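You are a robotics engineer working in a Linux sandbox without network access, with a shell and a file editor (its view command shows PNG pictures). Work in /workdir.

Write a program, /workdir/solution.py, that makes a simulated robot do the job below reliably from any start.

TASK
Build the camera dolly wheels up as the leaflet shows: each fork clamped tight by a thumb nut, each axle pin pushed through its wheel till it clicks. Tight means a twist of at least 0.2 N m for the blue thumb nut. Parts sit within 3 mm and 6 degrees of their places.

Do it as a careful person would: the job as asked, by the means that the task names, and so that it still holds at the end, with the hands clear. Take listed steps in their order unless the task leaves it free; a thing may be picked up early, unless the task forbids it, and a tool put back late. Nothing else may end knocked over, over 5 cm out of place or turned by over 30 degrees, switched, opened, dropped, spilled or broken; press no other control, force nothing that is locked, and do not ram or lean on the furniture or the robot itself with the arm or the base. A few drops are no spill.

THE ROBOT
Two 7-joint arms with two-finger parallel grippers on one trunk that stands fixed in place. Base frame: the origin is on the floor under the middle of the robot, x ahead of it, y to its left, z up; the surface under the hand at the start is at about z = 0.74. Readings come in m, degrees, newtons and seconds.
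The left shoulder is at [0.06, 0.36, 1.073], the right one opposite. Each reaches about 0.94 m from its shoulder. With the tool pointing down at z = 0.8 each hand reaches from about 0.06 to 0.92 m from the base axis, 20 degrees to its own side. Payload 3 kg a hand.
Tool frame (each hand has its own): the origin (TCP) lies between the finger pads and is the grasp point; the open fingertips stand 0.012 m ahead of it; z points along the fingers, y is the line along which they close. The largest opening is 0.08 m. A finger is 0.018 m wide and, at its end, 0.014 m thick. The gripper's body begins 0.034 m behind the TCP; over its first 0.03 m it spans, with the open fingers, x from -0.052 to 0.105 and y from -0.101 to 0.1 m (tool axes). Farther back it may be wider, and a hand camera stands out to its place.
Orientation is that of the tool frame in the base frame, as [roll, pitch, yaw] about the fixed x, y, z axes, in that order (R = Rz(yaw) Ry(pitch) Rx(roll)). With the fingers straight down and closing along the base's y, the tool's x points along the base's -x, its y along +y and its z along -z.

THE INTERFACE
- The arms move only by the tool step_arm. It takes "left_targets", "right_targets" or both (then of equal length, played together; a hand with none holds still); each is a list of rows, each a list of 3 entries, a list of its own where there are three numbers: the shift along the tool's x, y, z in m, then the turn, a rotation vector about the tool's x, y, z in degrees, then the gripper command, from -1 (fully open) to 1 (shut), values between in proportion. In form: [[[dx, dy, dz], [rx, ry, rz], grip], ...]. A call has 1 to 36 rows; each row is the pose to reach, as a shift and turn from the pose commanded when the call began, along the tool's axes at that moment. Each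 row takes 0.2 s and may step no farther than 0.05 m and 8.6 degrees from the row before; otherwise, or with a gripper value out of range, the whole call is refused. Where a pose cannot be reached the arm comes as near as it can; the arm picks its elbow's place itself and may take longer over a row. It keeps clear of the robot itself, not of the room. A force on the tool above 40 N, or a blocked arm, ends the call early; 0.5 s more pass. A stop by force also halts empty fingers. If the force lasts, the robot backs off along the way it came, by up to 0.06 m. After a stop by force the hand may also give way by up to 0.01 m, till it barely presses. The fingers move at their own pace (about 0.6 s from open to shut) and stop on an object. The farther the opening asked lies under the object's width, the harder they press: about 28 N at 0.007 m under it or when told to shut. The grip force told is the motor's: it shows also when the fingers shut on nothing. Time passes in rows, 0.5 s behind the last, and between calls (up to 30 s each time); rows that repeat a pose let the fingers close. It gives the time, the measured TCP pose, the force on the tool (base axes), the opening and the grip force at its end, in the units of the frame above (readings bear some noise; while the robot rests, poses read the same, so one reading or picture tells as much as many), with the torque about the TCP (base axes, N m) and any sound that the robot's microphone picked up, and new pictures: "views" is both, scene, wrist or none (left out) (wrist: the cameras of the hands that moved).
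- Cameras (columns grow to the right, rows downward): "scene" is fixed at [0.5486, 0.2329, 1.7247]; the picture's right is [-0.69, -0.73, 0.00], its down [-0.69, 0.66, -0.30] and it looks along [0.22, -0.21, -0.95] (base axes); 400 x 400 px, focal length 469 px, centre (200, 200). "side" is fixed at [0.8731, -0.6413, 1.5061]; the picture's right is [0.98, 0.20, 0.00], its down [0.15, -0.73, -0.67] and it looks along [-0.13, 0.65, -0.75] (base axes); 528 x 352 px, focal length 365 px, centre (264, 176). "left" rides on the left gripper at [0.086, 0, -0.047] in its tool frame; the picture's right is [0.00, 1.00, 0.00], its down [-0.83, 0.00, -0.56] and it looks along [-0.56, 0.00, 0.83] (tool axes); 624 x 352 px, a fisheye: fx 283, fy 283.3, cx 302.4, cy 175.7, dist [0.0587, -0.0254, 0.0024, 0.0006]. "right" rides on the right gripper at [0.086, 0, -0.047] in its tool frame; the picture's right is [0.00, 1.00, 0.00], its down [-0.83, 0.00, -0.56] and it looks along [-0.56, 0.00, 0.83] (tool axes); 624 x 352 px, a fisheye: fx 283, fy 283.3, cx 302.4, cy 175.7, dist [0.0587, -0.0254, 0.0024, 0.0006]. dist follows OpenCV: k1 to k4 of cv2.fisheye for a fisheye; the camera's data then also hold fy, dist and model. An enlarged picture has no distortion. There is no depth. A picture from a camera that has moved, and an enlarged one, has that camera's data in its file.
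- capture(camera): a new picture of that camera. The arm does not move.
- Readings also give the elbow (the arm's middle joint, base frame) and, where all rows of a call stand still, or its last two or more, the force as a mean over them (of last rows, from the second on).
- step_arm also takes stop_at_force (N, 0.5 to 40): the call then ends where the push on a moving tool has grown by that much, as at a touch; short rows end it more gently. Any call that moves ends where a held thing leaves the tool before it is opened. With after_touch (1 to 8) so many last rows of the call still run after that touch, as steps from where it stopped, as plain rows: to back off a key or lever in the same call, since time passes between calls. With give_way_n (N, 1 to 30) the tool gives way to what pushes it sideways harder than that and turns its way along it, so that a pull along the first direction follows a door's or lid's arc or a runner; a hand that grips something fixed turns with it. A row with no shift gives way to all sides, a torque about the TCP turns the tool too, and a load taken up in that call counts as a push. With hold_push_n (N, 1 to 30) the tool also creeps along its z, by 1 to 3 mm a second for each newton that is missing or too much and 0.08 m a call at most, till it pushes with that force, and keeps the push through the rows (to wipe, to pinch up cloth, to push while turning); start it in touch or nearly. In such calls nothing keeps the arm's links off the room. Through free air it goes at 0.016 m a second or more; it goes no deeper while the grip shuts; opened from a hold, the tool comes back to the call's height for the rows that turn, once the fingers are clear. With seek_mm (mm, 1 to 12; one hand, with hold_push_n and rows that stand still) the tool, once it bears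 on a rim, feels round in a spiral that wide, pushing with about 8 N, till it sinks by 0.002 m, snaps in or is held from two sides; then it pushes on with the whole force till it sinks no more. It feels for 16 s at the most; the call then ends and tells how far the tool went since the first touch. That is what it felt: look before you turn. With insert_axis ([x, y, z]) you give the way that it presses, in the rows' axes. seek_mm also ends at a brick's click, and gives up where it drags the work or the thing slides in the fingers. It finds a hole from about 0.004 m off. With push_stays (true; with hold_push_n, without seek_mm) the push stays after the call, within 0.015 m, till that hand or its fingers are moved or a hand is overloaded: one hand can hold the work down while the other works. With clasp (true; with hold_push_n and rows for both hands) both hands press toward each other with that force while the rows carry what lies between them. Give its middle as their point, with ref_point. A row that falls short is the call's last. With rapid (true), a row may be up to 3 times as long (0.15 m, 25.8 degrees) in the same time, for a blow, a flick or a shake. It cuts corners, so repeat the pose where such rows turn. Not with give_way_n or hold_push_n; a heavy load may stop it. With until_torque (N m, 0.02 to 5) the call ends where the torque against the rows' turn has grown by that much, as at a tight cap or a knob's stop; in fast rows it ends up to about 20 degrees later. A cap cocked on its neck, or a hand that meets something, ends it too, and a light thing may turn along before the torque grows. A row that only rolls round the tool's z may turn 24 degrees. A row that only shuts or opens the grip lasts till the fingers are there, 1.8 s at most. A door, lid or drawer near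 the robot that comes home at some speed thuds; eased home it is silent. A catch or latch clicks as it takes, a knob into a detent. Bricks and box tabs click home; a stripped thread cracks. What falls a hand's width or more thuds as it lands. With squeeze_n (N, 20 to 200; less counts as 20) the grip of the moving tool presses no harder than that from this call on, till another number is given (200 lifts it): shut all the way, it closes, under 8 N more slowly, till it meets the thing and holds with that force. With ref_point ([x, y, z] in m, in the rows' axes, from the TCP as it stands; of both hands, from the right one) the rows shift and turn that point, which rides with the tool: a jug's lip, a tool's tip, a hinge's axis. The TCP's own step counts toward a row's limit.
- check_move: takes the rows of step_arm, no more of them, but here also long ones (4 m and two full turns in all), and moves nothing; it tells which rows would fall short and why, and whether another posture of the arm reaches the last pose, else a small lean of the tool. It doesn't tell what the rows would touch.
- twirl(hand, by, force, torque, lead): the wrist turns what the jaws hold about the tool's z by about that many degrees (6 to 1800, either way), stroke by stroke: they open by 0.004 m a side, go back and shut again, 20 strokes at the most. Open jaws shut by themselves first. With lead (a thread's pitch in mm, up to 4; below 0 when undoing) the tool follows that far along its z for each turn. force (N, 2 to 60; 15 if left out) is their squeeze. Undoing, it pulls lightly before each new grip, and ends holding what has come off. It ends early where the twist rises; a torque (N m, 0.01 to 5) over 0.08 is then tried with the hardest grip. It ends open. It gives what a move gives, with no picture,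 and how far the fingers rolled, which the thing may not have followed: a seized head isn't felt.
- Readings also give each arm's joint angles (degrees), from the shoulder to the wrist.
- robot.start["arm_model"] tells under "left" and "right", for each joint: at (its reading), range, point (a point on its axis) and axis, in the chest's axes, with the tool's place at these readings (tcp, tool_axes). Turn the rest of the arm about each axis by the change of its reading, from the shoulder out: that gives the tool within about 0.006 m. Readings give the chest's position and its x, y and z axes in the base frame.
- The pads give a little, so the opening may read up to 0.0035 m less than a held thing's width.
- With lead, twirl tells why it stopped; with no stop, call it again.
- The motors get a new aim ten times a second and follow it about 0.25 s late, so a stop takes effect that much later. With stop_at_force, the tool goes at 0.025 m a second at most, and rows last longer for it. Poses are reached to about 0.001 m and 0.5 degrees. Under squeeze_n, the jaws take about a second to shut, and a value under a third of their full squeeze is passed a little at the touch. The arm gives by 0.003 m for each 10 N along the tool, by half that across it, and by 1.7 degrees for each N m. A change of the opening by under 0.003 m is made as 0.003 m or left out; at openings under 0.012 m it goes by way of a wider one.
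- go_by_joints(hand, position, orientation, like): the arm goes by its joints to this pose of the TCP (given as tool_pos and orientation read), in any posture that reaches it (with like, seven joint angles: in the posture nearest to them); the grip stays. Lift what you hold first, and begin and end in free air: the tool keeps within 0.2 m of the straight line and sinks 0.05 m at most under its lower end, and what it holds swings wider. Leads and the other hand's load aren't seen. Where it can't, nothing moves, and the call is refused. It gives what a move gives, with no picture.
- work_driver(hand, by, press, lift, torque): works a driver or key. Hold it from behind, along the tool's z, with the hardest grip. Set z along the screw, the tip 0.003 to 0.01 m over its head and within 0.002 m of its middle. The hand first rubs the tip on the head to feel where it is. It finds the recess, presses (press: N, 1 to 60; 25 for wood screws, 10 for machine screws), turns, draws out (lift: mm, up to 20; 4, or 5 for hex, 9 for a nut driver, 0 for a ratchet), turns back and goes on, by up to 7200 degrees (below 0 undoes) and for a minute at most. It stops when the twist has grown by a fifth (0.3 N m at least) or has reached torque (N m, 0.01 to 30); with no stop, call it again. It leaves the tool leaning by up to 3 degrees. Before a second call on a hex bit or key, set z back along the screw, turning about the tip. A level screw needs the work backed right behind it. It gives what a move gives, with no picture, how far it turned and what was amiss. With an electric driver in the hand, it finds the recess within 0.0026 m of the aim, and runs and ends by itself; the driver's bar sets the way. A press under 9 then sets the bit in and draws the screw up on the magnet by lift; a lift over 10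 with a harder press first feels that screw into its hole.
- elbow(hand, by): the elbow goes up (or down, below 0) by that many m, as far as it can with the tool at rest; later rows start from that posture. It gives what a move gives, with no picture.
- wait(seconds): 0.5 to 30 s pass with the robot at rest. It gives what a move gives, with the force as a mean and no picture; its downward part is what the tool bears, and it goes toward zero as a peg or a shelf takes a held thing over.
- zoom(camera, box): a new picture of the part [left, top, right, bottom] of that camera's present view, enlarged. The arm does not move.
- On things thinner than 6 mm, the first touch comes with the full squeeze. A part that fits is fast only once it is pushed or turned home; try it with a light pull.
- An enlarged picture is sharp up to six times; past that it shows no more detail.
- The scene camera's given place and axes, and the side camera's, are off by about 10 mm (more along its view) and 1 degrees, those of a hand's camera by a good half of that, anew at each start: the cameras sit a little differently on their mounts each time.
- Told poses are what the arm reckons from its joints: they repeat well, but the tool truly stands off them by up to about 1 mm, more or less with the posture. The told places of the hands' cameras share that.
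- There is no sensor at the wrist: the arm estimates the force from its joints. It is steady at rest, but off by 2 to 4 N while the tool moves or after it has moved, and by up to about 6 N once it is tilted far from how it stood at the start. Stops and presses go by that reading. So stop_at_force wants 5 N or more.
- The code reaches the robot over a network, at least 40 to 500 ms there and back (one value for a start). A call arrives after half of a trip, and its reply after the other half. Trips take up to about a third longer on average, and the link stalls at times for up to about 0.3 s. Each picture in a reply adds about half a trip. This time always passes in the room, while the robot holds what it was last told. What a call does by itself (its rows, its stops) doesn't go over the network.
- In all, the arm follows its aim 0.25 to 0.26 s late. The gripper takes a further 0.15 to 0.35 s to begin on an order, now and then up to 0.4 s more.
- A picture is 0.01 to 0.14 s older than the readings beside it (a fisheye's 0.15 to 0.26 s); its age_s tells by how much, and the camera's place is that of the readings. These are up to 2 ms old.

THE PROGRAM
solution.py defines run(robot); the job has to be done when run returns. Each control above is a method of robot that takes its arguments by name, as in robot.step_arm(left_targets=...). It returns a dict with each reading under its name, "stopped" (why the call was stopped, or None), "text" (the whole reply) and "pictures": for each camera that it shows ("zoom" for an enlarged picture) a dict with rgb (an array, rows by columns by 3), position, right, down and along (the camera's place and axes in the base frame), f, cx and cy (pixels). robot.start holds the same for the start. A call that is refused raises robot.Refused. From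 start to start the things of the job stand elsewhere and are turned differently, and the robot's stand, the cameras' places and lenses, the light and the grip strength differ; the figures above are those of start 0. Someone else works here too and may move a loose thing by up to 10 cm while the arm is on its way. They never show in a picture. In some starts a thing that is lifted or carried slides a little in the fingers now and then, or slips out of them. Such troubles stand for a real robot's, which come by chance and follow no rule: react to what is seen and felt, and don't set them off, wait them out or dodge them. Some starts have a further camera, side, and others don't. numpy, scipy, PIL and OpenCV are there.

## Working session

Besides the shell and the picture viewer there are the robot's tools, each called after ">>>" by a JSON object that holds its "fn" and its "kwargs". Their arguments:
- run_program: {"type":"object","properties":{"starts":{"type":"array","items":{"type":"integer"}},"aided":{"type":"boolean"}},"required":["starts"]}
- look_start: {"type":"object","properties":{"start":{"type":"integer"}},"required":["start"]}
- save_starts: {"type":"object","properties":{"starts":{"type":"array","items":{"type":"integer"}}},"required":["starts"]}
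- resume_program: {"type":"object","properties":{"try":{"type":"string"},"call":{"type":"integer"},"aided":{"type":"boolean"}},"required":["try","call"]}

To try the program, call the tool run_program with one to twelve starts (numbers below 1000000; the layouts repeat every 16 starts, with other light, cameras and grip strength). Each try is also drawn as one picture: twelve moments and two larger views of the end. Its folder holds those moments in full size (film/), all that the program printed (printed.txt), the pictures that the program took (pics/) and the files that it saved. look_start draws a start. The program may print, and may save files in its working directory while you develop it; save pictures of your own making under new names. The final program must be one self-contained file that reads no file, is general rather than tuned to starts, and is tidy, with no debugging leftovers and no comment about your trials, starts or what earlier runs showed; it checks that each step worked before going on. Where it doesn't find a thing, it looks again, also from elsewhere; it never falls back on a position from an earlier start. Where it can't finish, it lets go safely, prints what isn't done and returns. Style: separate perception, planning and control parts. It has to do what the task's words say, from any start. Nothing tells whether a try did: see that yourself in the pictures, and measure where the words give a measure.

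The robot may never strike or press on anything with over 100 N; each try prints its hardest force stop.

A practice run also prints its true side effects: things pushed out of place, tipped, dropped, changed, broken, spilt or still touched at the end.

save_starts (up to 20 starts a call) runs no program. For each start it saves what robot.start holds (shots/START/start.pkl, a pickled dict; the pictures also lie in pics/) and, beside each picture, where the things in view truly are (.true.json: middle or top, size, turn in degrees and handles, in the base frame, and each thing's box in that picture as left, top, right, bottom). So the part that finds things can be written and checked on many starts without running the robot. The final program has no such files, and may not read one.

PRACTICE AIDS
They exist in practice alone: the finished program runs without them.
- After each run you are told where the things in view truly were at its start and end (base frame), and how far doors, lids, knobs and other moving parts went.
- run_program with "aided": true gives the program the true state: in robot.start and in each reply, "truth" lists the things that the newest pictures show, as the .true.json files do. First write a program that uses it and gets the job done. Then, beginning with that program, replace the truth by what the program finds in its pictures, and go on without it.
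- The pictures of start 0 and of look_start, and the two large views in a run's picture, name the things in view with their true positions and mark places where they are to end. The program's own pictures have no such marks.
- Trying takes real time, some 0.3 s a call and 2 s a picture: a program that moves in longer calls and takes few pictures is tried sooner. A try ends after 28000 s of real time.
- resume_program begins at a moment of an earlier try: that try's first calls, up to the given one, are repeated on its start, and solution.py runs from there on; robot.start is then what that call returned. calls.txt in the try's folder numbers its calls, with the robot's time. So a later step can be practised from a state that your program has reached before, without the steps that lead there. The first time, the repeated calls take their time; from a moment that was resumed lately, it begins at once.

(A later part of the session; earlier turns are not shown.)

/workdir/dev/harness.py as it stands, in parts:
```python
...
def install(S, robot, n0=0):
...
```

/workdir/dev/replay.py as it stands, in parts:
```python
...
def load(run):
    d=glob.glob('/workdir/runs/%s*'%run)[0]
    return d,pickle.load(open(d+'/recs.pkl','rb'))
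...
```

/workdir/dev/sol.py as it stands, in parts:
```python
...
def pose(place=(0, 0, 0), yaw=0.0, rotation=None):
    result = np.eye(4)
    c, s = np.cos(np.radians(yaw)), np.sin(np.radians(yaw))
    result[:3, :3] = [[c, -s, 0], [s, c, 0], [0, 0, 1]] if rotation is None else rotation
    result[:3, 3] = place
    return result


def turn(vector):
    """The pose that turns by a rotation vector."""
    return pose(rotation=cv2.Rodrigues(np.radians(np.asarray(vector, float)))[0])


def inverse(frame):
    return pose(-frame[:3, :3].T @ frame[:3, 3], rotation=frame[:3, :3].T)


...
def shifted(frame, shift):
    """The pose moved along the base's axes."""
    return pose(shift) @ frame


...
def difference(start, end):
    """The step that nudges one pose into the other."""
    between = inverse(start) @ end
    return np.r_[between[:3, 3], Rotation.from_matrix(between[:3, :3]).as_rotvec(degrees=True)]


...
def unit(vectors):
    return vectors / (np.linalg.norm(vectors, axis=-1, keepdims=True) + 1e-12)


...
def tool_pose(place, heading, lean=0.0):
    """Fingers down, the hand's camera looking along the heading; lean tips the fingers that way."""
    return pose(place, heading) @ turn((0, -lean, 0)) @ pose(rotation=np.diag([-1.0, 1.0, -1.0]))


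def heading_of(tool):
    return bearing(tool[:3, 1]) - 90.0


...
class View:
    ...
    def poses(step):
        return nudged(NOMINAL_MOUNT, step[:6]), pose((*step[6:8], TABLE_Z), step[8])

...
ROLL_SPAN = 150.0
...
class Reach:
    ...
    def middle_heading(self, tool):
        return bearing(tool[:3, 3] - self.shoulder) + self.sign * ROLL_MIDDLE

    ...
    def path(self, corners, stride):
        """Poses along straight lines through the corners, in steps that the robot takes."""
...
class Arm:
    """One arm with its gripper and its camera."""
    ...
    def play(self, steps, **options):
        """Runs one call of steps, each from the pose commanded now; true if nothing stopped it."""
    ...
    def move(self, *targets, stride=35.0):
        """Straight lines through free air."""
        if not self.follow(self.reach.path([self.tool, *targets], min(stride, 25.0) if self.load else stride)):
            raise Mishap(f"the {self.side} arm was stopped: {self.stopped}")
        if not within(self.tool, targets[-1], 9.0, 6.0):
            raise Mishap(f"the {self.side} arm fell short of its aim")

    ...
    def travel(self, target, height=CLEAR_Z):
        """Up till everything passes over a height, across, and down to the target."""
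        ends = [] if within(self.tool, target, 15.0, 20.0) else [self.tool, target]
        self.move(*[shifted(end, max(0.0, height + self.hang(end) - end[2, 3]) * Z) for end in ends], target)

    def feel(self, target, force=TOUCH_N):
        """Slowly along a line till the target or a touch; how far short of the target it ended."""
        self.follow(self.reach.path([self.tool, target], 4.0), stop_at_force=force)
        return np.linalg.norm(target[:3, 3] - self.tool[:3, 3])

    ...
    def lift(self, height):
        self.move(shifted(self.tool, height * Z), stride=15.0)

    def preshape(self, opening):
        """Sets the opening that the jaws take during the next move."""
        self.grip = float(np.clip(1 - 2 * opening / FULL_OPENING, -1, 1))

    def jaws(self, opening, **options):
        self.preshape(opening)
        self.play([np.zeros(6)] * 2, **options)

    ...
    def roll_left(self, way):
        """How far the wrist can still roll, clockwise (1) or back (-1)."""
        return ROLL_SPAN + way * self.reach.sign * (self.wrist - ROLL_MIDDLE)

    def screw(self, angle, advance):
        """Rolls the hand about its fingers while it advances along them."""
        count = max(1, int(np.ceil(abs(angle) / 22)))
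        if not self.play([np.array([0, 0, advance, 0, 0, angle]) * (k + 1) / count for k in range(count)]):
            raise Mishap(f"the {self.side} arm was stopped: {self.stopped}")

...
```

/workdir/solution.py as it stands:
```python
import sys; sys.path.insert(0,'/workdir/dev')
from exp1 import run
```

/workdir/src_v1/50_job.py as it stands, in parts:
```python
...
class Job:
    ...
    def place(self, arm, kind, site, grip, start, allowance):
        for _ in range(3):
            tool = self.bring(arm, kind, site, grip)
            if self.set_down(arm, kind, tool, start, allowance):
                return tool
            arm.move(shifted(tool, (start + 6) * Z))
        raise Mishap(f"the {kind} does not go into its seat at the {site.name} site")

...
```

```bash
cd /workdir && cat > dev/exp2.py <<'EOF'
import sys,pickle; sys.path.insert(0,'/workdir/dev')
import numpy as np, harness, sol as S
from sol import *
def run(robot):
    robot.start.setdefault('pictures',{}); robot.start['pictures'].setdefault('left',pickle.load(open('/workdir/shots/0/start.pkl','rb'))['pictures']['left'])
    r,done=harness.install(S,robot,123); L=S.L
    arm=Arm(r,'left'); place=np.array([627.4,29.2,774.2])
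    def truth(tag):
        rep=robot.capture(camera='left')
        T=rep['truth']; T=T['things'] if isinstance(T,dict) else T
        near=lambda t,d:np.linalg.norm(np.array(t['centre'][:2])*1000-place[:2])<d
        L('TRUTH',tag,[(t['centre'],t['yaw']) for t in T if 'nut' in t['name'] and near(t,30)],'deck',[t['yaw'] for t in T if 'deck' in t['name']],'hd %.1f'%heading_of(arm.tool))
    H=arm.reach.middle_heading(pose(place))+ROLL_SPAN-5
    tool=tool_pose(place,H)
    arm.preshape(33.5); arm.travel(tool@pose(-32*Z)); arm.jaws(33.5,squeeze_n=20)
    arm.move(tool@pose(-28*Z)); arm.feel(tool)
    def strokes(n,tag=None):
        for k in range(n):
            arm.jaws(0); place[:2]=arm.tool[:2,3]; arm.screw(arm.roll_left(1),1.0); arm.jaws(32.5)
            if tag: truth(tag)
            arm.screw(-arm.roll_left(-1),-1.0)
    strokes(8); strokes(1,'sq20')
    def at(z,h): arm.move(tool_pose((*place[:2],753.1+z),h))
    def reset():
        arm.jaws(33,squeeze_n=200); at(19,H-70); arm.jaws(0); arm.screw(-45,0); arm.jaws(33,squeeze_n=20); truth('reset')
    def turnrows(angle,step,**o):
        n=int(round(angle/step)); arm.play([np.array([0,0,0,0,0,step*(k+1.)]) for k in range(n)]+[np.array([0,0,0,0,0,step*n*1.])],**o)
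    def test(tag,z,step,press=0,angle=120,opening=0,**o):
        try:
            reset(); 
            if opening: at(z+6,H-20); arm.jaws(opening)
            at(z,H-20)
            if not opening: arm.jaws(0)
            if press:
                arm.play([np.zeros(6)]*8,hold_push_n=press); o['hold_push_n']=press
            turnrows(angle,step,**o)
            if opening: arm.lift(10)
            arm.jaws(33); truth(tag)
        except Mishap as e: L('MISHAP',tag,e); arm.jaws(33)
    test('slow',21,6)
    test('fast',21,24)
    test('rapid',21,60,rapid=True,angle=240)
    test('z18p20',18,8,press=20)
    test('z18p30',18,8,press=30)
    test('z24p20',24,8,press=20)
    test('top30',28.5,8,press=30,opening=14)
    done()
EOF
echo 'import sys; sys.path.insert(0,"/workdir/dev")
from exp2 import run' > solution.py; ls runs | tail -8
```

```text
016_start16
017_start32
017_start35
017_start36
017_start45
018_start32
019_start32
020_start35
```

>>> {"fn": "resume_program", "kwargs": {"try": "017_start35", "call": 123, "aided": true}}

```text
start 35: the program ran to its end; ended at 504 s after 113 calls; force stops 4, the hardest at 45 N; side effects: none; picture: runs/021_start35/film.png
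truly, at the start (base frame, m): dolly deck middle [0.787, -0.02, 0.75], turned -76.0 degrees; wheel fork middle [0.604, 0.033, 0.761], turned 88.0 degrees; dolly wheel middle [0.919, 0.227, 0.771], turned 168.0 degrees; wheel fork middle [0.618, 0.162, 0.761], turned 98.0 degrees; dolly wheel middle [0.908, 0.178, 0.771], turned 168.0 degrees; wheel fork middle [0.615, -0.099, 0.761], turned -80.0 degrees; dolly wheel middle [0.857, -0.303, 0.771], turned 159.0 degrees; wheel fork middle [0.632, -0.208, 0.761], turned -88.0 degrees; dolly wheel middle [0.839, -0.35, 0.771], turned 159.0 degrees; blue thumb nut middle [0.721, 0.287, 0.748], turned -72.0 degrees; axle pin middle [0.807, 0.231, 0.756], turned -164.0 degrees; blue thumb nut middle [0.697, 0.16, 0.748], turned -85.0 degrees; axle pin middle [0.848, 0.221, 0.756], turned -164.0 degrees; blue thumb nut middle [0.635, -0.362, 0.748], turned -98.0 degrees; axle pin middle [0.744, -0.291, 0.756], turned -172.0 degrees; blue thumb nut middle [0.605, -0.289, 0.748], turned -120.0 degrees
truly, at the end (base frame, m): dolly deck middle [0.683, -0.025, 0.75], turned -95.0 degrees; wheel fork middle [0.631, 0.059, 0.769], turned 83.0 degrees; dolly wheel middle [0.919, 0.227, 0.771], turned 168.0 degrees; wheel fork middle [0.75, 0.047, 0.769], turned 85.0 degrees; dolly wheel middle [0.908, 0.178, 0.771], turned 168.0 degrees; wheel fork middle [0.616, -0.097, 0.769], turned -97.0 degrees; dolly wheel middle [0.857, -0.303, 0.771], turned 159.0 degrees; wheel fork middle [0.735, -0.108, 0.769], turned -96.0 degrees; dolly wheel middle [0.839, -0.35, 0.771], turned 159.0 degrees; blue thumb nut middle [0.628, 0.03, 0.761], turned -42.0 degrees; axle pin middle [0.807, 0.231, 0.756], turned -164.0 degrees; blue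 thumb nut middle [0.697, 0.16, 0.748], turned -85.0 degrees; axle pin middle [0.848, 0.221, 0.756], turned -164.0 degrees; blue thumb nut middle [0.635, -0.362, 0.748], turned -98.0 degrees; axle pin middle [0.744, -0.291, 0.756], turned -172.0 degrees; blue thumb nut middle [0.605, -0.289, 0.748], turned -120.0 degrees
```

```bash
cd /workdir; sed -n '/TRUTH sq20/,$p' runs/021_start35/log.txt | cut -c1-230
```

```text
 392.5 #163 TRUTH sq20 [([0.627, 0.03, 0.761], -80.0)] deck [-95.0] hd -225.3
 396.4 #164     l 13  [627.6  28.9 774.2] hd46/0 F [-0.3 -0.8 -0.8] Tz -0.07 w31.9/0 j7 76.3  
 397.6 #165     l 2 squeeze_n=200 [627.6  28.9 774.1] hd46/0 F [-1.2 -0.4 -1.5] Tz -0.03 w31.9/0 j7 75.9  
 399.8 #166     l 7  [627.1  30.2 772.1] hd-0/0 F [-0.6 -0.5  0.2] Tz -0.03 w31.9/0 j7 35.8  
 401.4 #167     l 2  [627.2  30.2 772.2] hd-0/0 F [-2.2 -0.7  1.6] Tz -0.04 w24.7/42 j7 35.8  
 402.9 #168     l 3  [627.2  30.2 772.3] hd45/0 F [ 0.1 -0.7 -2.3] Tz -0.07 w24.7/42 j7 74.5  
 404.3 #169     l 2 squeeze_n=20 [627.1  30.2 772.3] hd45/0 F [-1.   0.1 -2.2] Tz -0.05 w32.7/0 j7 74.5  
 404.3 #169 TRUTH reset [([0.627, 0.03, 0.761], -35.0)] deck [-95.0] hd 44.9
 406.0 #170     l 2  [627.3  29.  774.2] hd50/0 F [-1.4 -1.2 -2.5] Tz -0.11 w32.7/0 j7 78.8  
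 408.0 #171     l 2  [626.8  29.5 773.8] hd50/0 F [-4.5  0.6 -0.1] Tz 0.0 w25.1/20 j7 78.7  
 413.0 #172     l 21  [627.6  29.3 773.7] hd-70/0 F [-0.9  0.9 -0.5] Tz 0.17 w25.1/20 j7 -24.4  
 414.6 #173     l 2  [627.6  29.2 773.8] hd-70/0 F [ 0.3 -0.5 -0.3] Tz 0.14 w33.1/0 j7 -24.7  
 414.6 #173 TRUTH slow [([0.627, 0.03, 0.761], -77.0)] deck [-95.0] hd -70.3
 416.3 #174     l 2 squeeze_n=200 [627.6  29.2 773.8] hd-70/0 F [ 0.3 -0.5 -0.4] Tz 0.14 w33.1/0 j7 -24.7  
 419.1 #175     l 10  [628.   29.2 772.8] hd-0/0 F [-2.9 -2.1  0.6] Tz -0.03 w33.1/0 j7 36.0  
 420.7 #176     l 2  [628.   29.6 772.7] hd-0/0 F [-2.2 -0.6  0.8] Tz -0.06 w24.7/42 j7 35.9  
 422.1 #177     l 3  [627.9  30.  772.8] hd45/0 F [0.3 3.6 0.6] Tz 0.04 w24.7/42 j7 74.3  
 423.5 #178     l 2 squeeze_n=20 [626.9  29.2 772.6] hd45/0 F [-1.4  0.6 -0.5] Tz -0.02 w32.7/0 j7 74.5  
 423.5 #178 TRUTH reset [([0.627, 0.03, 0.761], -32.0)] deck [-95.0] hd 44.8
 425.1 #179     l 2  [628.4  28.6 773.7] hd50/0 F [ 0.1 -0.2 -2.2] Tz 0.01 w32.7/0 j7 78.8  
 427.2 #180     l 2  [627.4  29.2 773.7] hd50/0 F [-1.7  0.9 -1.2] Tz 0.1 w25.1/21 j7 78.7  
 429.7 #181     l 6  [627.9  28.7 774. ] hd-70/0 F [ 1.6 -1.5  0. ] Tz -0.08 w25.1/18 j7 -24.5  
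 431.2 #182     l 2  [627.9  28.7 773.9] hd-70/0 F [ 0.6  0.  -0.5] Tz -0.08 w33.1/0 j7 -24.5  
 431.2 #182 TRUTH fast [([0.627, 0.03, 0.761], -78.0)] deck [-95.0] hd -70.1
 432.9 #183     l 2 squeeze_n=200 [627.9  28.7 773.9] hd-70/0 F [ 0.3 -0.1 -0.2] Tz -0.08 w33.1/0 j7 -24.5  
 435.7 #184     l 10  [628.   29.4 771.8] hd-0/0 F [-1.2  0.5 -1.4] Tz -0.07 w33.1/0 j7 35.6  
 437.3 #185     l 2  [628.   29.5 771.8] hd-1/0 F [-0.3 -0.4 -1.5] Tz -0.14 w24.7/42 j7 35.5  
 438.7 #186     l 3  [628.   29.6 771.9] hd45/0 F [ 0.1 -0.5 -1.9] Tz 0.02 w24.7/42 j7 74.3  
 440.3 #187     l 2 squeeze_n=20 [628.   29.5 771.9] hd45/0 F [-1.2 -0.9 -1.6] Tz 0.1 w32.7/0 j7 74.3  
 440.3 #187 TRUTH reset [([0.627, 0.03, 0.761], -33.0)] deck [-95.0] hd 44.7
 442.0 #188     l 2  [627.1  29.3 774.3] hd50/0 F [-1.   0.8 -2. ] Tz 0.06 w32.7/0 j7 78.7  
 444.0 #189     l 2  [627.3  29.2 774.4] hd49/0 F [-1.7  1.3 -1.1] Tz 0.09 w25.1/20 j7 78.6  
 444.0 #189 REFUSED step_arm row 1 steps farther than a row can; nothing moved
 444.0 #189 MISHAP rapid the robot refused a call: row 1 steps farther than a row can; nothing moved
 445.7 #190     l 2  [627.3  29.2 774.4] hd49/0 F [-0.8  1.  -2.2] Tz 0.12 w33.1/0 j7 78.6  
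 446.9 #191     l 2 squeeze_n=200 [627.3  29.3 774.4] hd49/0 F [-0.8  0.8 -2.1] Tz 0.11 w33.1/0 j7 78.6  
 449.3 #192     l 8  [627.7  29.4 771.2] hd-0/0 F [0.2 0.9 0.8] Tz -0.04 w33.1/0 j7 36.7  
 450.9 #193     l 2  [627.7  29.5 771.4] hd-0/0 F [-0.3  1.3  1.4] Tz -0.09 w24.7/42 j7 36.7  
 452.3 #194     l 3  [627.6  29.6 771.5] hd45/0 F [ 1.  -1.1 -1.4] Tz -0.1 w24.7/42 j7 75.1  
 453.9 #195     l 2 squeeze_n=20 [627.6  29.6 771.5] hd45/0 F [ 0.2 -0.6 -1.7] Tz -0.14 w32.7/0 j7 75.1  
 453.9 #195 TRUTH reset [([0.627, 0.03, 0.761], 12.0)] deck [-95.0] hd 44.9
 455.6 #196     l 2  [627.4  29.3 771.5] hd50/0 F [-0.2 -1.5  0.2] Tz -0.21 w32.7/0 j7 79.4  
 457.4 #197     l 2  [627.4  29.3 771.4] hd50/0 F [ 0.1 -1.6  0.5] Tz -0.23 w25.1/20 j7 79.3  
 459.8 #198     l 8 hold_push_n=20 [627.5  29.4 765.6] hd50/0 F [-10.3   3.6  21.1] Tz 0.0 w25.1/21 j7 79.2  
 461.1 #199     l 16 hold_push_n=20 [627.4  29.3 765.6] hd41/0 F [ 1.1 -1.9 -1.3] Tz -0.01 w25.1/20 j7 71.7 stopped in row 3 (left hand): the force on the tool passed its limit at 40 N (the readings are from after the stop); the c
 462.5 #200     l 2  [627.4  29.3 765.7] hd41/0 F [ 0.4 -1.2 -1. ] Tz -0.02 w33.1/0 j7 71.7  stops so far: 1, the hardest at 40 N
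 462.5 #200 TRUTH z18p20 [([0.627, 0.03, 0.761], 8.0)] deck [-95.0] hd 40.9
 464.2 #201     l 2 squeeze_n=200 [627.4  29.3 765.7] hd41/0 F [ 0.2 -1.3 -0.8] Tz -0.02 w33.1/0 j7 71.7  stops so far: 1, the hardest at 40 N
 466.2 #202     l 6  [628.2  29.9 772. ] hd-0/0 F [-0.5 -0.6 -0.2] Tz -0.03 w33.1/0 j7 36.2  stops so far: 1, the hardest at 40 N
 467.8 #203     l 2  [628.1  29.7 771.9] hd-0/0 F [-1.4 -0.5  0.3] Tz 0.0 w24.7/42 j7 36.2  stops so far: 1, the hardest at 40 N
 469.2 #204     l 3  [627.9  30.  772.1] hd45/0 F [-2.6  0.  -0.3] Tz 0.05 w24.7/42 j7 74.7  stops so far: 1, the hardest at 40 N
 470.8 #205     l 2 squeeze_n=20 [627.9  30.  772.1] hd45/0 F [-2.2 -0.6 -1.8] Tz 0.01 w32.7/0 j7 74.6  stops so far: 1, the hardest at 40 N
 470.8 #205 TRUTH reset [([0.627, 0.03, 0.761], 54.0)] deck [-95.0] hd 44.7
 472.4 #206     l 2  [627.9  28.1 771.1] hd50/0 F [-0.9 -0.9 -1.7] Tz -0.03 w32.7/0 j7 78.9  stops so far: 1, the hardest at 40 N
 474.4 #207     l 2  [627.4  28.7 770.8] hd50/0 F [ 0.8 -0.8 -1.2] Tz 0.01 w25.5/21 j7 78.9  stops so far: 1, the hardest at 40 N
 476.7 #208     l 8 hold_push_n=30 [627.6  28.9 765.5] hd50/0 F [-2.   0.7 -1.2] Tz 0.01 w25.5/20 j7 78.8 stopped in row 8 (left hand): the force on the tool passed its limit at 40 N (the readings are from after the stop); the com
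 478.6 #209     l 16 hold_push_n=30 [627.6  29.1 765.6] hd21/0 F [-2.4  0.8 -1.2] Tz -0.1 w25.1/20 j7 54.3 stopped in row 5 (left hand): the force on the tool passed its limit at 45 N (the readings are from after the stop); the co
 480.5 #210     l 2  [626.8  29.2 767. ] hd21/0 F [-1.3 -2.1 -1.2] Tz -0.21 w32.7/0 j7 54.4  stops so far: 3, the hardest at 45 N
 480.5 #210 TRUTH z18p30 [([0.628, 0.03, 0.761], 33.0)] deck [-95.0] hd 21.0
 482.2 #211     l 2 squeeze_n=200 [626.8  29.2 767.1] hd21/0 F [-1.5 -2.2 -0.9] Tz -0.21 w32.7/0 j7 54.4  stops so far: 3, the hardest at 45 N
 483.8 #212     l 4  [627.9  30.7 772. ] hd-0/0 F [-0.7 -1.  -1.1] Tz -0.06 w33.1/0 j7 35.6  stops so far: 3, the hardest at 45 N
 485.4 #213     l 2  [627.9  30.5 772.1] hd-0/0 F [-0.8 -1.7  1.3] Tz -0.13 w24.7/42 j7 35.7  stops so far: 3, the hardest at 45 N
 486.9 #214     l 3  [628.   30.3 772.2] hd44/0 F [-1.2  0.   2.3] Tz 0.03 w24.7/42 j7 73.8  stops so far: 3, the hardest at 45 N
 488.4 #215     l 2 squeeze_n=20 [627.4  30.5 771.3] hd44/0 F [-0.9 -1.  -0.6] Tz -0.08 w32.7/0 j7 73.8  stops so far: 3, the hardest at 45 N
 488.4 #215 TRUTH reset [([0.628, 0.031, 0.761], 78.0)] deck [-95.0] hd 44.5
 490.1 #216     l 2  [628.   28.8 776.6] hd50/0 F [ 0.7 -0.1 -2.4] Tz -0.13 w32.7/0 j7 78.7  stops so far: 3, the hardest at 45 N
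 491.9 #217     l 2  [627.3  29.4 776.7] hd50/0 F [-2.5  1.2 -2.3] Tz 0.02 w24.3/21 j7 78.7  stops so far: 3, the hardest at 45 N
 494.3 #218     l 8 hold_push_n=20 [627.3  29.3 776. ] hd50/0 F [-10.3   6.4  19.8] Tz -0.05 w24.3/20 j7 78.7  stops so far: 3, the hardest at 45 N
 498.3 #219     l 16 hold_push_n=20 [627.9  31.  775.5] hd-70/0 F [-10.6   9.2  18.8] Tz -0.06 w24.3/20 j7 -24.9  stops so far: 3, the hardest at 45 N
 500.1 #220     l 2  [628.2  30.7 774.7] hd-70/0 F [-1.2 -0.9  0.1] Tz -0.03 w33.4/0 j7 -25.1  stops so far: 3, the hardest at 45 N
 500.1 #220 TRUTH z24p20 [([0.628, 0.03, 0.761], -42.0)] deck [-95.0] hd -69.9
 501.8 #221     l 2 squeeze_n=200 [628.2  30.7 774.7] hd-70/0 F [-1.3 -0.5  0.1] Tz -0.04 w33.4/0 j7 -25.1  stops so far: 3, the hardest at 45 N
 503.1 #222     l 10  [627.1  29.9 765.7] hd-62/0 F [-0.4  0.1 -0.6] Tz -0.01 w33.4/0 j7 -18.2 stopped in row 3 (left hand): the force on the tool passed its limit at 40 N (the readings are from after the stop); the commanded pose
 503.1 #222 MISHAP top30 the left arm was stopped: stopped in row 3 (left hand): the force on the tool passed its limit at 40 N (the readings are from after the stop); the commanded pose is now the measured one
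 504.3 #223     l 2  [627.2  29.9 765.8] hd-62/0 F [-0.5  0.2 -0.7] Tz -0.01 w33.4/0 j7 -18.2  stops so far: 4, the hardest at 45 N
 504.3 #223 END real 377s pics 0
```

```bash
cd /workdir && cat > dev/exp3.py <<'EOF'
import sys,pickle; sys.path.insert(0,'/workdir/dev')
import numpy as np, harness, sol as S
from sol import *
def run(robot):
    robot.start.setdefault('pictures',{}); robot.start['pictures'].setdefault('left',pickle.load(open('/workdir/shots/0/start.pkl','rb'))['pictures']['left'])
    r,done=harness.install(S,robot,164); L=S.L
    arm=Arm(r,'left'); place=np.array([627.3,29.5,774.2])
    def truth(tag):
        rep=robot.capture(camera='left')
        T=rep['truth']; T=T['things'] if isinstance(T,dict) else T
        near=lambda t,d:np.linalg.norm(np.array(t['centre'][:2])*1000-place[:2])<d
        n=[(t['centre'],t['yaw']) for t in T if 'nut' in t['name'] and near(t,30)]
        L('TRUTH',tag,n,'deck',[t['yaw'] for t in T if 'deck' in t['name']],'hd %.1f'%heading_of(arm.tool))
        return n[0][1]
    arm.preshape(33)
    def at(z,h):
        for _ in range(2): arm.move(tool_pose((*place[:2],753.1+z),h))
    def reset():
        y=truth('before')
        if y<-65:
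            arm.jaws(33,squeeze_n=200); at(20,0); arm.jaws(0); arm.screw(y+55,0)
        arm.jaws(33,squeeze_n=20); truth('reset')
    def test(tag,z,press=0,angle=96,step=8,opening=0,times=1):
        try:
            reset()
            for _ in range(times):
                if opening: at(z+4,50); arm.jaws(opening)
                at(z,50)
                if not opening: arm.jaws(0)
                n=int(angle/step)
                rows=[[0,0,press*s,0,0,0] for s in (.3,.6,1,1)]+[[0,0,press,0,0,step*(k+1)] for k in range(n)]+[[0,0,press,0,0,step*n]]
                arm.play(np.array(rows,float))
                if not arm.stopped: arm.play(np.array([[0,0,-press,0,0,0]]*2,float))
                arm.jaws(33); truth(tag)
        except Mishap as e: L('MISHAP',tag,e); arm.jaws(33)
    test('z24',24)
    test('z24p7',24,8)
    test('z24p10',24,11)
    test('z17p7',17.5,8)
    test('top',28.5,11,opening=14)
    test('z21x4',21,times=4,angle=48)
    done()
EOF
echo 'import sys; sys.path.insert(0,"/workdir/dev")
from exp3 import run' > solution.py; sed -n 160,172p runs/021_start35/calls.txt | cut -c1-150
```

```text
160 385.0 s step_arm
161 387.2 s step_arm
162 390.6 s step_arm
163 392.5 s step_arm
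164 392.8 s capture
165 396.4 s step_arm
166 397.6 s step_arm
167 399.8 s step_arm
168 401.4 s step_arm
169 402.9 s step_arm
170 404.3 s step_arm
171 404.6 s capture
172 406.0 s step_arm
```

>>> {"fn": "resume_program", "kwargs": {"try": "021_start35", "call": 165, "aided": true}}

```text
start 35: the program ran to its end; ended at 569 s after 113 calls; force stops 0; side effects: none; picture: runs/022_start35/film.png
truly, at the start (base frame, m): dolly deck middle [0.787, -0.02, 0.75], turned -76.0 degrees; wheel fork middle [0.604, 0.033, 0.761], turned 88.0 degrees; dolly wheel middle [0.919, 0.227, 0.771], turned 168.0 degrees; wheel fork middle [0.618, 0.162, 0.761], turned 98.0 degrees; dolly wheel middle [0.908, 0.178, 0.771], turned 168.0 degrees; wheel fork middle [0.615, -0.099, 0.761], turned -80.0 degrees; dolly wheel middle [0.857, -0.303, 0.771], turned 159.0 degrees; wheel fork middle [0.632, -0.208, 0.761], turned -88.0 degrees; dolly wheel middle [0.839, -0.35, 0.771], turned 159.0 degrees; blue thumb nut middle [0.721, 0.287, 0.748], turned -72.0 degrees; axle pin middle [0.807, 0.231, 0.756], turned -164.0 degrees; blue thumb nut middle [0.697, 0.16, 0.748], turned -85.0 degrees; axle pin middle [0.848, 0.221, 0.756], turned -164.0 degrees; blue thumb nut middle [0.635, -0.362, 0.748], turned -98.0 degrees; axle pin middle [0.744, -0.291, 0.756], turned -172.0 degrees; blue thumb nut middle [0.605, -0.289, 0.748], turned -120.0 degrees
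truly, at the end (base frame, m): dolly deck middle [0.681, -0.026, 0.75], turned -95.0 degrees; wheel fork middle [0.628, 0.058, 0.769], turned -94.0 degrees; dolly wheel middle [0.919, 0.227, 0.771], turned 168.0 degrees; wheel fork middle [0.748, 0.047, 0.769], turned 86.0 degrees; dolly wheel middle [0.908, 0.178, 0.771], turned 168.0 degrees; wheel fork middle [0.615, -0.098, 0.769], turned -96.0 degrees; dolly wheel middle [0.857, -0.303, 0.771], turned 159.0 degrees; wheel fork middle [0.735, -0.108, 0.769], turned -96.0 degrees; dolly wheel middle [0.839, -0.35, 0.771], turned 159.0 degrees; blue thumb nut middle [0.626, 0.029, 0.761], turned -77.0 degrees; axle pin middle [0.807, 0.231, 0.756], turned -164.0 degrees; blue thumb nut middle [0.697, 0.16, 0.748], turned -85.0 degrees; axle pin middle [0.848, 0.221, 0.756], turned -164.0 degrees; blue thumb nut middle [0.635, -0.362, 0.748], turned -98.0 degrees; axle pin middle [0.744, -0.291, 0.756], turned -172.0 degrees; blue thumb nut middle [0.605, -0.289, 0.748], turned -120.0 degrees
```

```bash
cd /workdir; cat runs/022_start35/log.txt | cut -c1-170 | grep -v ' l [0-9] .*w3[23]'
```

```text
   0.0 #164 TRUTH before [([0.627, 0.03, 0.761], -80.0)] deck [-95.0] hd 46.2
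 398.1 #165     l 2 squeeze_n=200 [627.6  29.2 774.1] hd46/0 F [-1.2 -0.3 -1.4] Tz -0.03 w31.9/0 j7 75.9  
 400.3 #166     l 7  [627.3  29.4 772.9] hd0/0 F [-2.3 -0.1 -0.5] Tz 0.04 w31.9/0 j7 36.7  
 401.5 #167     l 2  [627.2  29.4 772.9] hd-0/0 F [-1.  -0.8 -0.8] Tz 0.18 w31.9/0 j7 35.8  
 403.1 #168     l 2  [627.3  29.7 772.9] hd-0/0 F [-0.9 -1.2 -1.7] Tz 0.03 w24.7/42 j7 35.8  
 404.3 #169     l 2  [627.2  29.7 773. ] hd25/0 F [-0.5 -1.9  0.2] Tz 0.0 w24.7/42 j7 57.2  
 405.7 #170 TRUTH reset [([0.627, 0.03, 0.761], -55.0)] deck [-95.0] hd 24.7
 411.2 #173     l 2  [626.9  29.3 777.2] hd50/0 F [ 0.  -1.7  0.4] Tz -0.03 w24.7/20 j7 79.3  
 415.4 #174     l 17  [627.1  29.6 777.4] hd-46/1 F [-0.6 -0.3 -0.4] Tz -0.07 w24.7/20 j7 -3.2  
 416.6 #175     l 2  [627.1  29.6 777.4] hd-46/1 F [-0.6 -0.3 -0.6] Tz -0.03 w24.7/20 j7 -3.2  
 418.2 #176 TRUTH z24 [([0.627, 0.03, 0.761], -77.0)] deck [-95.0] hd -46.2
 418.2 #176 TRUTH before [([0.627, 0.03, 0.761], -77.0)] deck [-95.0] hd -46.2
 425.3 #180     l 2  [627.9  29.3 773.5] hd0/0 F [ 1.3 -1.1 -0.5] Tz -0.15 w24.7/42 j7 36.4  
 426.3 #181     l 1  [627.8  29.5 773.6] hd22/0 F [-0.4  0.2 -0.3] Tz 0.0 w24.7/42 j7 55.3  
 427.9 #182 TRUTH reset [([0.627, 0.03, 0.761], -55.0)] deck [-95.0] hd 22.1
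 433.4 #185     l 2  [627.4  30.  777.7] hd50/0 F [-2.7  0.4 -0.9] Tz 0.07 w24.7/20 j7 79.3  
 437.6 #186     l 17  [628.9  28.  775.6] hd-46/0 F [ 0.5 -1.8 10. ] Tz 0.21 w24.7/20 j7 -2.9  
 438.8 #187     l 2  [626.9  29.2 775.7] hd-46/0 F [ 2.4 -5.1 -0.8] Tz -0.11 w24.7/20 j7 -3.0  
 440.8 #188 TRUTH z24p7 [([0.625, 0.031, 0.761], -79.0)] deck [-95.0] hd -46.2
 440.8 #188 TRUTH before [([0.625, 0.031, 0.761], -79.0)] deck [-95.0] hd -46.2
 447.9 #192     l 2  [627.   29.7 772.5] hd0/0 F [-2.2  2.7  1.5] Tz -0.16 w24.7/41 j7 36.8  
 449.2 #193     l 2  [627.   30.6 772.5] hd24/0 F [-1.9  3.5  2.3] Tz 0.0 w24.7/42 j7 57.3  
 451.3 #194 TRUTH reset [([0.625, 0.03, 0.761], -54.0)] deck [-95.0] hd 24.1
 456.7 #197     l 2  [626.8  30.7 776.6] hd50/0 F [-4.3  0.6 -1. ] Tz 0.14 w24.7/20 j7 79.9  
 460.9 #198     l 17  [629.   26.3 775.7] hd-46/1 F [-0.5 -3.6 14.4] Tz 0.09 w24.7/20 j7 -3.2  
 462.1 #199     l 2  [627.6  28.9 775.7] hd-46/0 F [ 2.6 -4.1 -1.7] Tz -0.23 w24.7/20 j7 -3.6  
 464.0 #200 TRUTH z24p10 [([0.624, 0.032, 0.761], -80.0)] deck [-95.0] hd -46.1
 464.0 #200 TRUTH before [([0.624, 0.032, 0.761], -80.0)] deck [-95.0] hd -46.1
 471.1 #204     l 2  [627.5  30.5 773.4] hd0/0 F [-3.1  3.9  2.6] Tz -0.03 w24.7/41 j7 36.5  
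 472.3 #205     l 2  [627.2  31.3 773.5] hd25/0 F [-1.9  3.9 -0.1] Tz 0.07 w24.7/42 j7 57.6  
 474.1 #206 TRUTH reset [([0.624, 0.03, 0.761], -55.0)] deck [-95.0] hd 24.9
 479.6 #209     l 2  [625.7  30.5 769.8] hd50/0 F [-4.3  2.7 -0.6] Tz 0.02 w25.1/21 j7 78.9  
 483.8 #210     l 17  [627.8  27.2 765.7] hd-46/0 F [-0.6 -1.1  5.7] Tz 0.07 w25.1/18 j7 -3.7  
 485.0 #211     l 2  [626.2  29.  768.1] hd-46/0 F [-1.  -3.2 -2.9] Tz -0.31 w25.1/20 j7 -4.0  
 486.6 #212 TRUTH z17p7 [([0.624, 0.032, 0.761], -82.0)] deck [-95.0] hd -46.3
 486.6 #212 TRUTH before [([0.624, 0.032, 0.761], -82.0)] deck [-95.0] hd -46.3
 493.8 #216     l 2  [627.   30.9 772.3] hd-0/0 F [-1.2  3.7  0.1] Tz 0.02 w24.7/42 j7 35.9  
 495.0 #217     l 2  [626.6  31.9 772.3] hd27/0 F [-2.6  6.5  0.8] Tz -0.02 w24.7/43 j7 58.7  
 497.0 #218 TRUTH reset [([0.624, 0.031, 0.761], -55.0)] deck [-95.0] hd 27.0
 502.7 #221     l 2  [627.5  29.8 785.4] hd50/0 F [ 0.4  0.  -0.6] Tz 0.03 w14.1/0 j7 78.2  
 503.9 #222     l 2  [627.5  29.7 781.7] hd50/0 F [-0.7 -0.8  1.2] Tz -0.18 w14.1/0 j7 78.2  
 505.1 #223     l 2  [626.9  28.8 781.7] hd50/0 F [-1.7  0.2 -0.5] Tz -0.09 w14.1/0 j7 79.2  
 509.3 #224     l 17  [628.7  25.2 781.7] hd-46/0 F [-2.3 -4.9 18.5] Tz -0.03 w14.4/2 j7 -4.2  
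 510.5 #225     l 2  [626.6  29.3 781.8] hd-46/0 F [-1.4 -1.  -0.7] Tz -0.12 w14.1/0 j7 -4.0  
 511.9 #226 TRUTH top [([0.624, 0.031, 0.761], -74.0)] deck [-95.0] hd -45.7
 511.9 #226 TRUTH before [([0.624, 0.031, 0.761], -74.0)] deck [-95.0] hd -45.7
 519.0 #230     l 2  [627.4  30.5 773.5] hd0/0 F [-0.8  0.1 -1.2] Tz 0.02 w24.7/42 j7 35.6  
 520.0 #231     l 1  [627.2  31.4 773.6] hd19/0 F [-0.7  3.9 -1.5] Tz -0.08 w24.7/42 j7 51.8  
 522.4 #232 TRUTH reset [([0.624, 0.031, 0.761], -56.0)] deck [-95.0] hd 19.1
 527.7 #235     l 2  [627.   29.9 773.6] hd50/0 F [-2.7  2.  -0.6] Tz -0.13 w25.1/20 j7 77.8  
 531.2 #236     l 11  [627.9  28.9 774.1] hd2/0 F [-1.4  0.5 -1.1] Tz -0.04 w25.1/18 j7 36.6  
 532.4 #237     l 2  [627.9  28.9 774.1] hd2/0 F [-0.8 -0.1 -1.1] Tz -0.05 w25.1/18 j7 36.6  
 534.0 #238 TRUTH z21x4 [([0.626, 0.029, 0.761], -77.0)] deck [-95.0] hd 2.0
 539.7 #241     l 2  [626.6  29.9 773.7] hd50/0 F [-3.8  1.7 -0.8] Tz -0.17 w25.1/20 j7 77.9  
 542.7 #242     l 11  [628.   29.  773.6] hd2/0 F [-2.  -0.6 -0.8] Tz -0.05 w25.1/20 j7 37.0  
 543.9 #243     l 2  [628.   29.  773.6] hd2/0 F [-2.7 -0.2  0.3] Tz -0.06 w25.1/20 j7 37.0  
 545.5 #244 TRUTH z21x4 [([0.626, 0.029, 0.761], -77.0)] deck [-95.0] hd 2.4
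 551.1 #247     l 2  [627.2  30.6 774. ] hd50/0 F [-4.6  0.6  0.9] Tz 0.02 w25.1/20 j7 77.1  
 554.1 #248     l 11  [628.1  29.2 774.1] hd2/0 F [-0.3 -1.3 -0.9] Tz -0.27 w25.1/20 j7 35.7  
 555.4 #249     l 2  [628.1  29.2 774.1] hd2/0 F [-1.6 -0.8 -0.1] Tz -0.23 w25.1/20 j7 35.7  
 556.8 #250 TRUTH z21x4 [([0.626, 0.029, 0.761], -77.0)] deck [-95.0] hd 1.8
 562.4 #253     l 2  [627.1  30.  773.9] hd50/0 F [ 0.2 -2.8 -1.5] Tz 0.03 w25.1/20 j7 76.8  
 565.4 #254     l 11  [627.4  29.  774. ] hd2/0 F [-0.2 -1.1 -1.5] Tz -0.19 w25.1/20 j7 36.9  
 566.6 #255     l 2  [627.4  29.  774. ] hd2/0 F [ 0.  -1.1 -1.1] Tz -0.16 w25.1/20 j7 36.9  
 568.3 #256 TRUTH z21x4 [([0.626, 0.029, 0.761], -77.0)] deck [-95.0] hd 1.8
 568.3 #256 END real 372s pics 0
```

```bash
cd /workdir && cat > dev/exp4.py <<'EOF'
import sys,pickle; sys.path.insert(0,'/workdir/dev')
import numpy as np, harness, sol as S
from sol import *
def run(robot):
    robot.start.setdefault('pictures',{}); robot.start['pictures'].setdefault('left',pickle.load(open('/workdir/shots/0/start.pkl','rb'))['pictures']['left'])
    r,done=harness.install(S,robot,164); L=S.L
    arm=Arm(r,'left'); place=np.array([627.3,29.5,774.2]); st={}
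    def truth(tag):
        rep=robot.capture(camera='left')
        T=rep['truth']; T=T['things'] if isinstance(T,dict) else T
        near=lambda t,d:np.linalg.norm(np.array(t['centre'][:2])*1000-place[:2])<d
        n=[t for t in T if 'nut' in t['name'] and near(t,30)]
        if not st: L(n); st['x']=1
        L('TRUTH',tag,n[0]['centre'],n[0]['yaw'],'deck',[t['yaw'] for t in T if 'deck' in t['name']],'hd %.1f'%heading_of(arm.tool))
        st['c']=np.array(n[0]['centre'][:2])*1000
        return n[0]['yaw']
    arm.preshape(33)
    truth('first'); off=place[:2]-st['c']
    def goto(tool):
        for _ in range(2): arm.move(tool)
    def at(z,h): goto(tool_pose((*place[:2],753.1+z),h))
    def reset():
        y=truth('before'); place[:2]=st['c']+off
        if y<-65:
            arm.jaws(33,squeeze_n=200); at(20,0); arm.jaws(0); arm.screw(y+60,0)
        arm.jaws(33,squeeze_n=20); truth('reset')
    out=unit((place-arm.reach.shoulder)*(1,1,0))
    def give(n): return -n*(0.55*Z+0.22*out)
    def test(tag,z,press,tilt=0,opening=0,angle=40):
        try:
            reset()
            tool=tool_pose((*place[:2],753.1+z),50)@turn(tilt*X)
            if opening: at(z+4,50); arm.jaws(opening)
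            goto(tool)
            if not opening: arm.jaws(0)
            c=base=arm.tool; axis=pose(base[:3,3])
            def to(poses):
                nonlocal c
                ok=arm.play([difference(c,p) for p in poses+poses[-1:]]); c=poses[-1] if ok else arm.tool; return ok
            spun=lambda a:axis@pose(yaw=-a)@inverse(axis)@base
            ok=to([shifted(base,give(press*s)) for s in (.25,.5,.75,1)])
            if ok: ok=to([shifted(spun(a),give(press)) for a in np.arange(5,angle+1,5)])
            if ok: to([shifted(spun(angle),give(press*s)) for s in (.5,0)])
            if opening: arm.lift(6)
            arm.jaws(33); truth(tag)
        except Mishap as e: L('MISHAP',tag,e); arm.jaws(33)
    # axial slip force
    for sq in (200,200,20,20):
        arm.jaws(33,squeeze_n=sq); at(22,40); arm.jaws(0); c=arm.tool; n0=0
        for n in ((12,18,22,26,30,34) if sq>100 else (6,10,13,16,19)):
            arm.play([difference(c,shifted(c,give(n-n0)))]*2); n0=n
            if arm.tool[2,3]<771.5: break
        arm.play([difference(c,shifted(c,give(-n0*.7)))]*2); arm.jaws(33)
    test('top33',28.5,33,opening=19)
    test('tilt0',18,25)
    test('tilt6',18,25,tilt=6)
    test('tilt10',19,25,tilt=10)
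    done()
EOF
echo 'import sys; sys.path.insert(0,"/workdir/dev")
from exp4 import run' > solution.py
```

```text
(no output)
```

>>> {"fn": "resume_program", "kwargs": {"try": "021_start35", "call": 165, "aided": true}}

```text
start 35: the program ran to its end; ended at 550 s after 114 calls; force stops 0; side effects: dolly nut is still touched; dolly fork is still touched; picture: runs/023_start35/film.png
truly, at the start (base frame, m): dolly deck middle [0.787, -0.02, 0.75], turned -76.0 degrees; wheel fork middle [0.604, 0.033, 0.761], turned 88.0 degrees; dolly wheel middle [0.919, 0.227, 0.771], turned 168.0 degrees; wheel fork middle [0.618, 0.162, 0.761], turned 98.0 degrees; dolly wheel middle [0.908, 0.178, 0.771], turned 168.0 degrees; wheel fork middle [0.615, -0.099, 0.761], turned -80.0 degrees; dolly wheel middle [0.857, -0.303, 0.771], turned 159.0 degrees; wheel fork middle [0.632, -0.208, 0.761], turned -88.0 degrees; dolly wheel middle [0.839, -0.35, 0.771], turned 159.0 degrees; blue thumb nut middle [0.721, 0.287, 0.748], turned -72.0 degrees; axle pin middle [0.807, 0.231, 0.756], turned -164.0 degrees; blue thumb nut middle [0.697, 0.16, 0.748], turned -85.0 degrees; axle pin middle [0.848, 0.221, 0.756], turned -164.0 degrees; blue thumb nut middle [0.635, -0.362, 0.748], turned -98.0 degrees; axle pin middle [0.744, -0.291, 0.756], turned -172.0 degrees; blue thumb nut middle [0.605, -0.289, 0.748], turned -120.0 degrees
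truly, at the end (base frame, m): dolly deck middle [0.689, -0.019, 0.75], turned -98.0 degrees; wheel fork middle [0.641, 0.067, 0.769], turned -113.0 degrees; dolly wheel middle [0.919, 0.227, 0.771], turned 168.0 degrees; wheel fork middle [0.759, 0.05, 0.769], turned 90.0 degrees; dolly wheel middle [0.908, 0.178, 0.771], turned 168.0 degrees; wheel fork middle [0.619, -0.088, 0.769], turned -112.0 degrees; dolly wheel middle [0.857, -0.303, 0.771], turned 159.0 degrees; wheel fork middle [0.737, -0.105, 0.769], turned -112.0 degrees; dolly wheel middle [0.839, -0.35, 0.771], turned 159.0 degrees; blue thumb nut middle [0.637, 0.039, 0.761], turned -76.0 degrees; axle pin middle [0.807, 0.231, 0.756], turned -164.0 degrees; axle pin middle [0.848, 0.221, 0.756], turned -164.0 degrees; blue thumb nut middle [0.635, -0.362, 0.748], turned -98.0 degrees; axle pin middle [0.744, -0.291, 0.756], turned -172.0 degrees; blue thumb nut middle [0.605, -0.289, 0.748], turned -120.0 degrees; axle pin middle [0.783, -0.306, 0.756], turned -172.0 degrees
```

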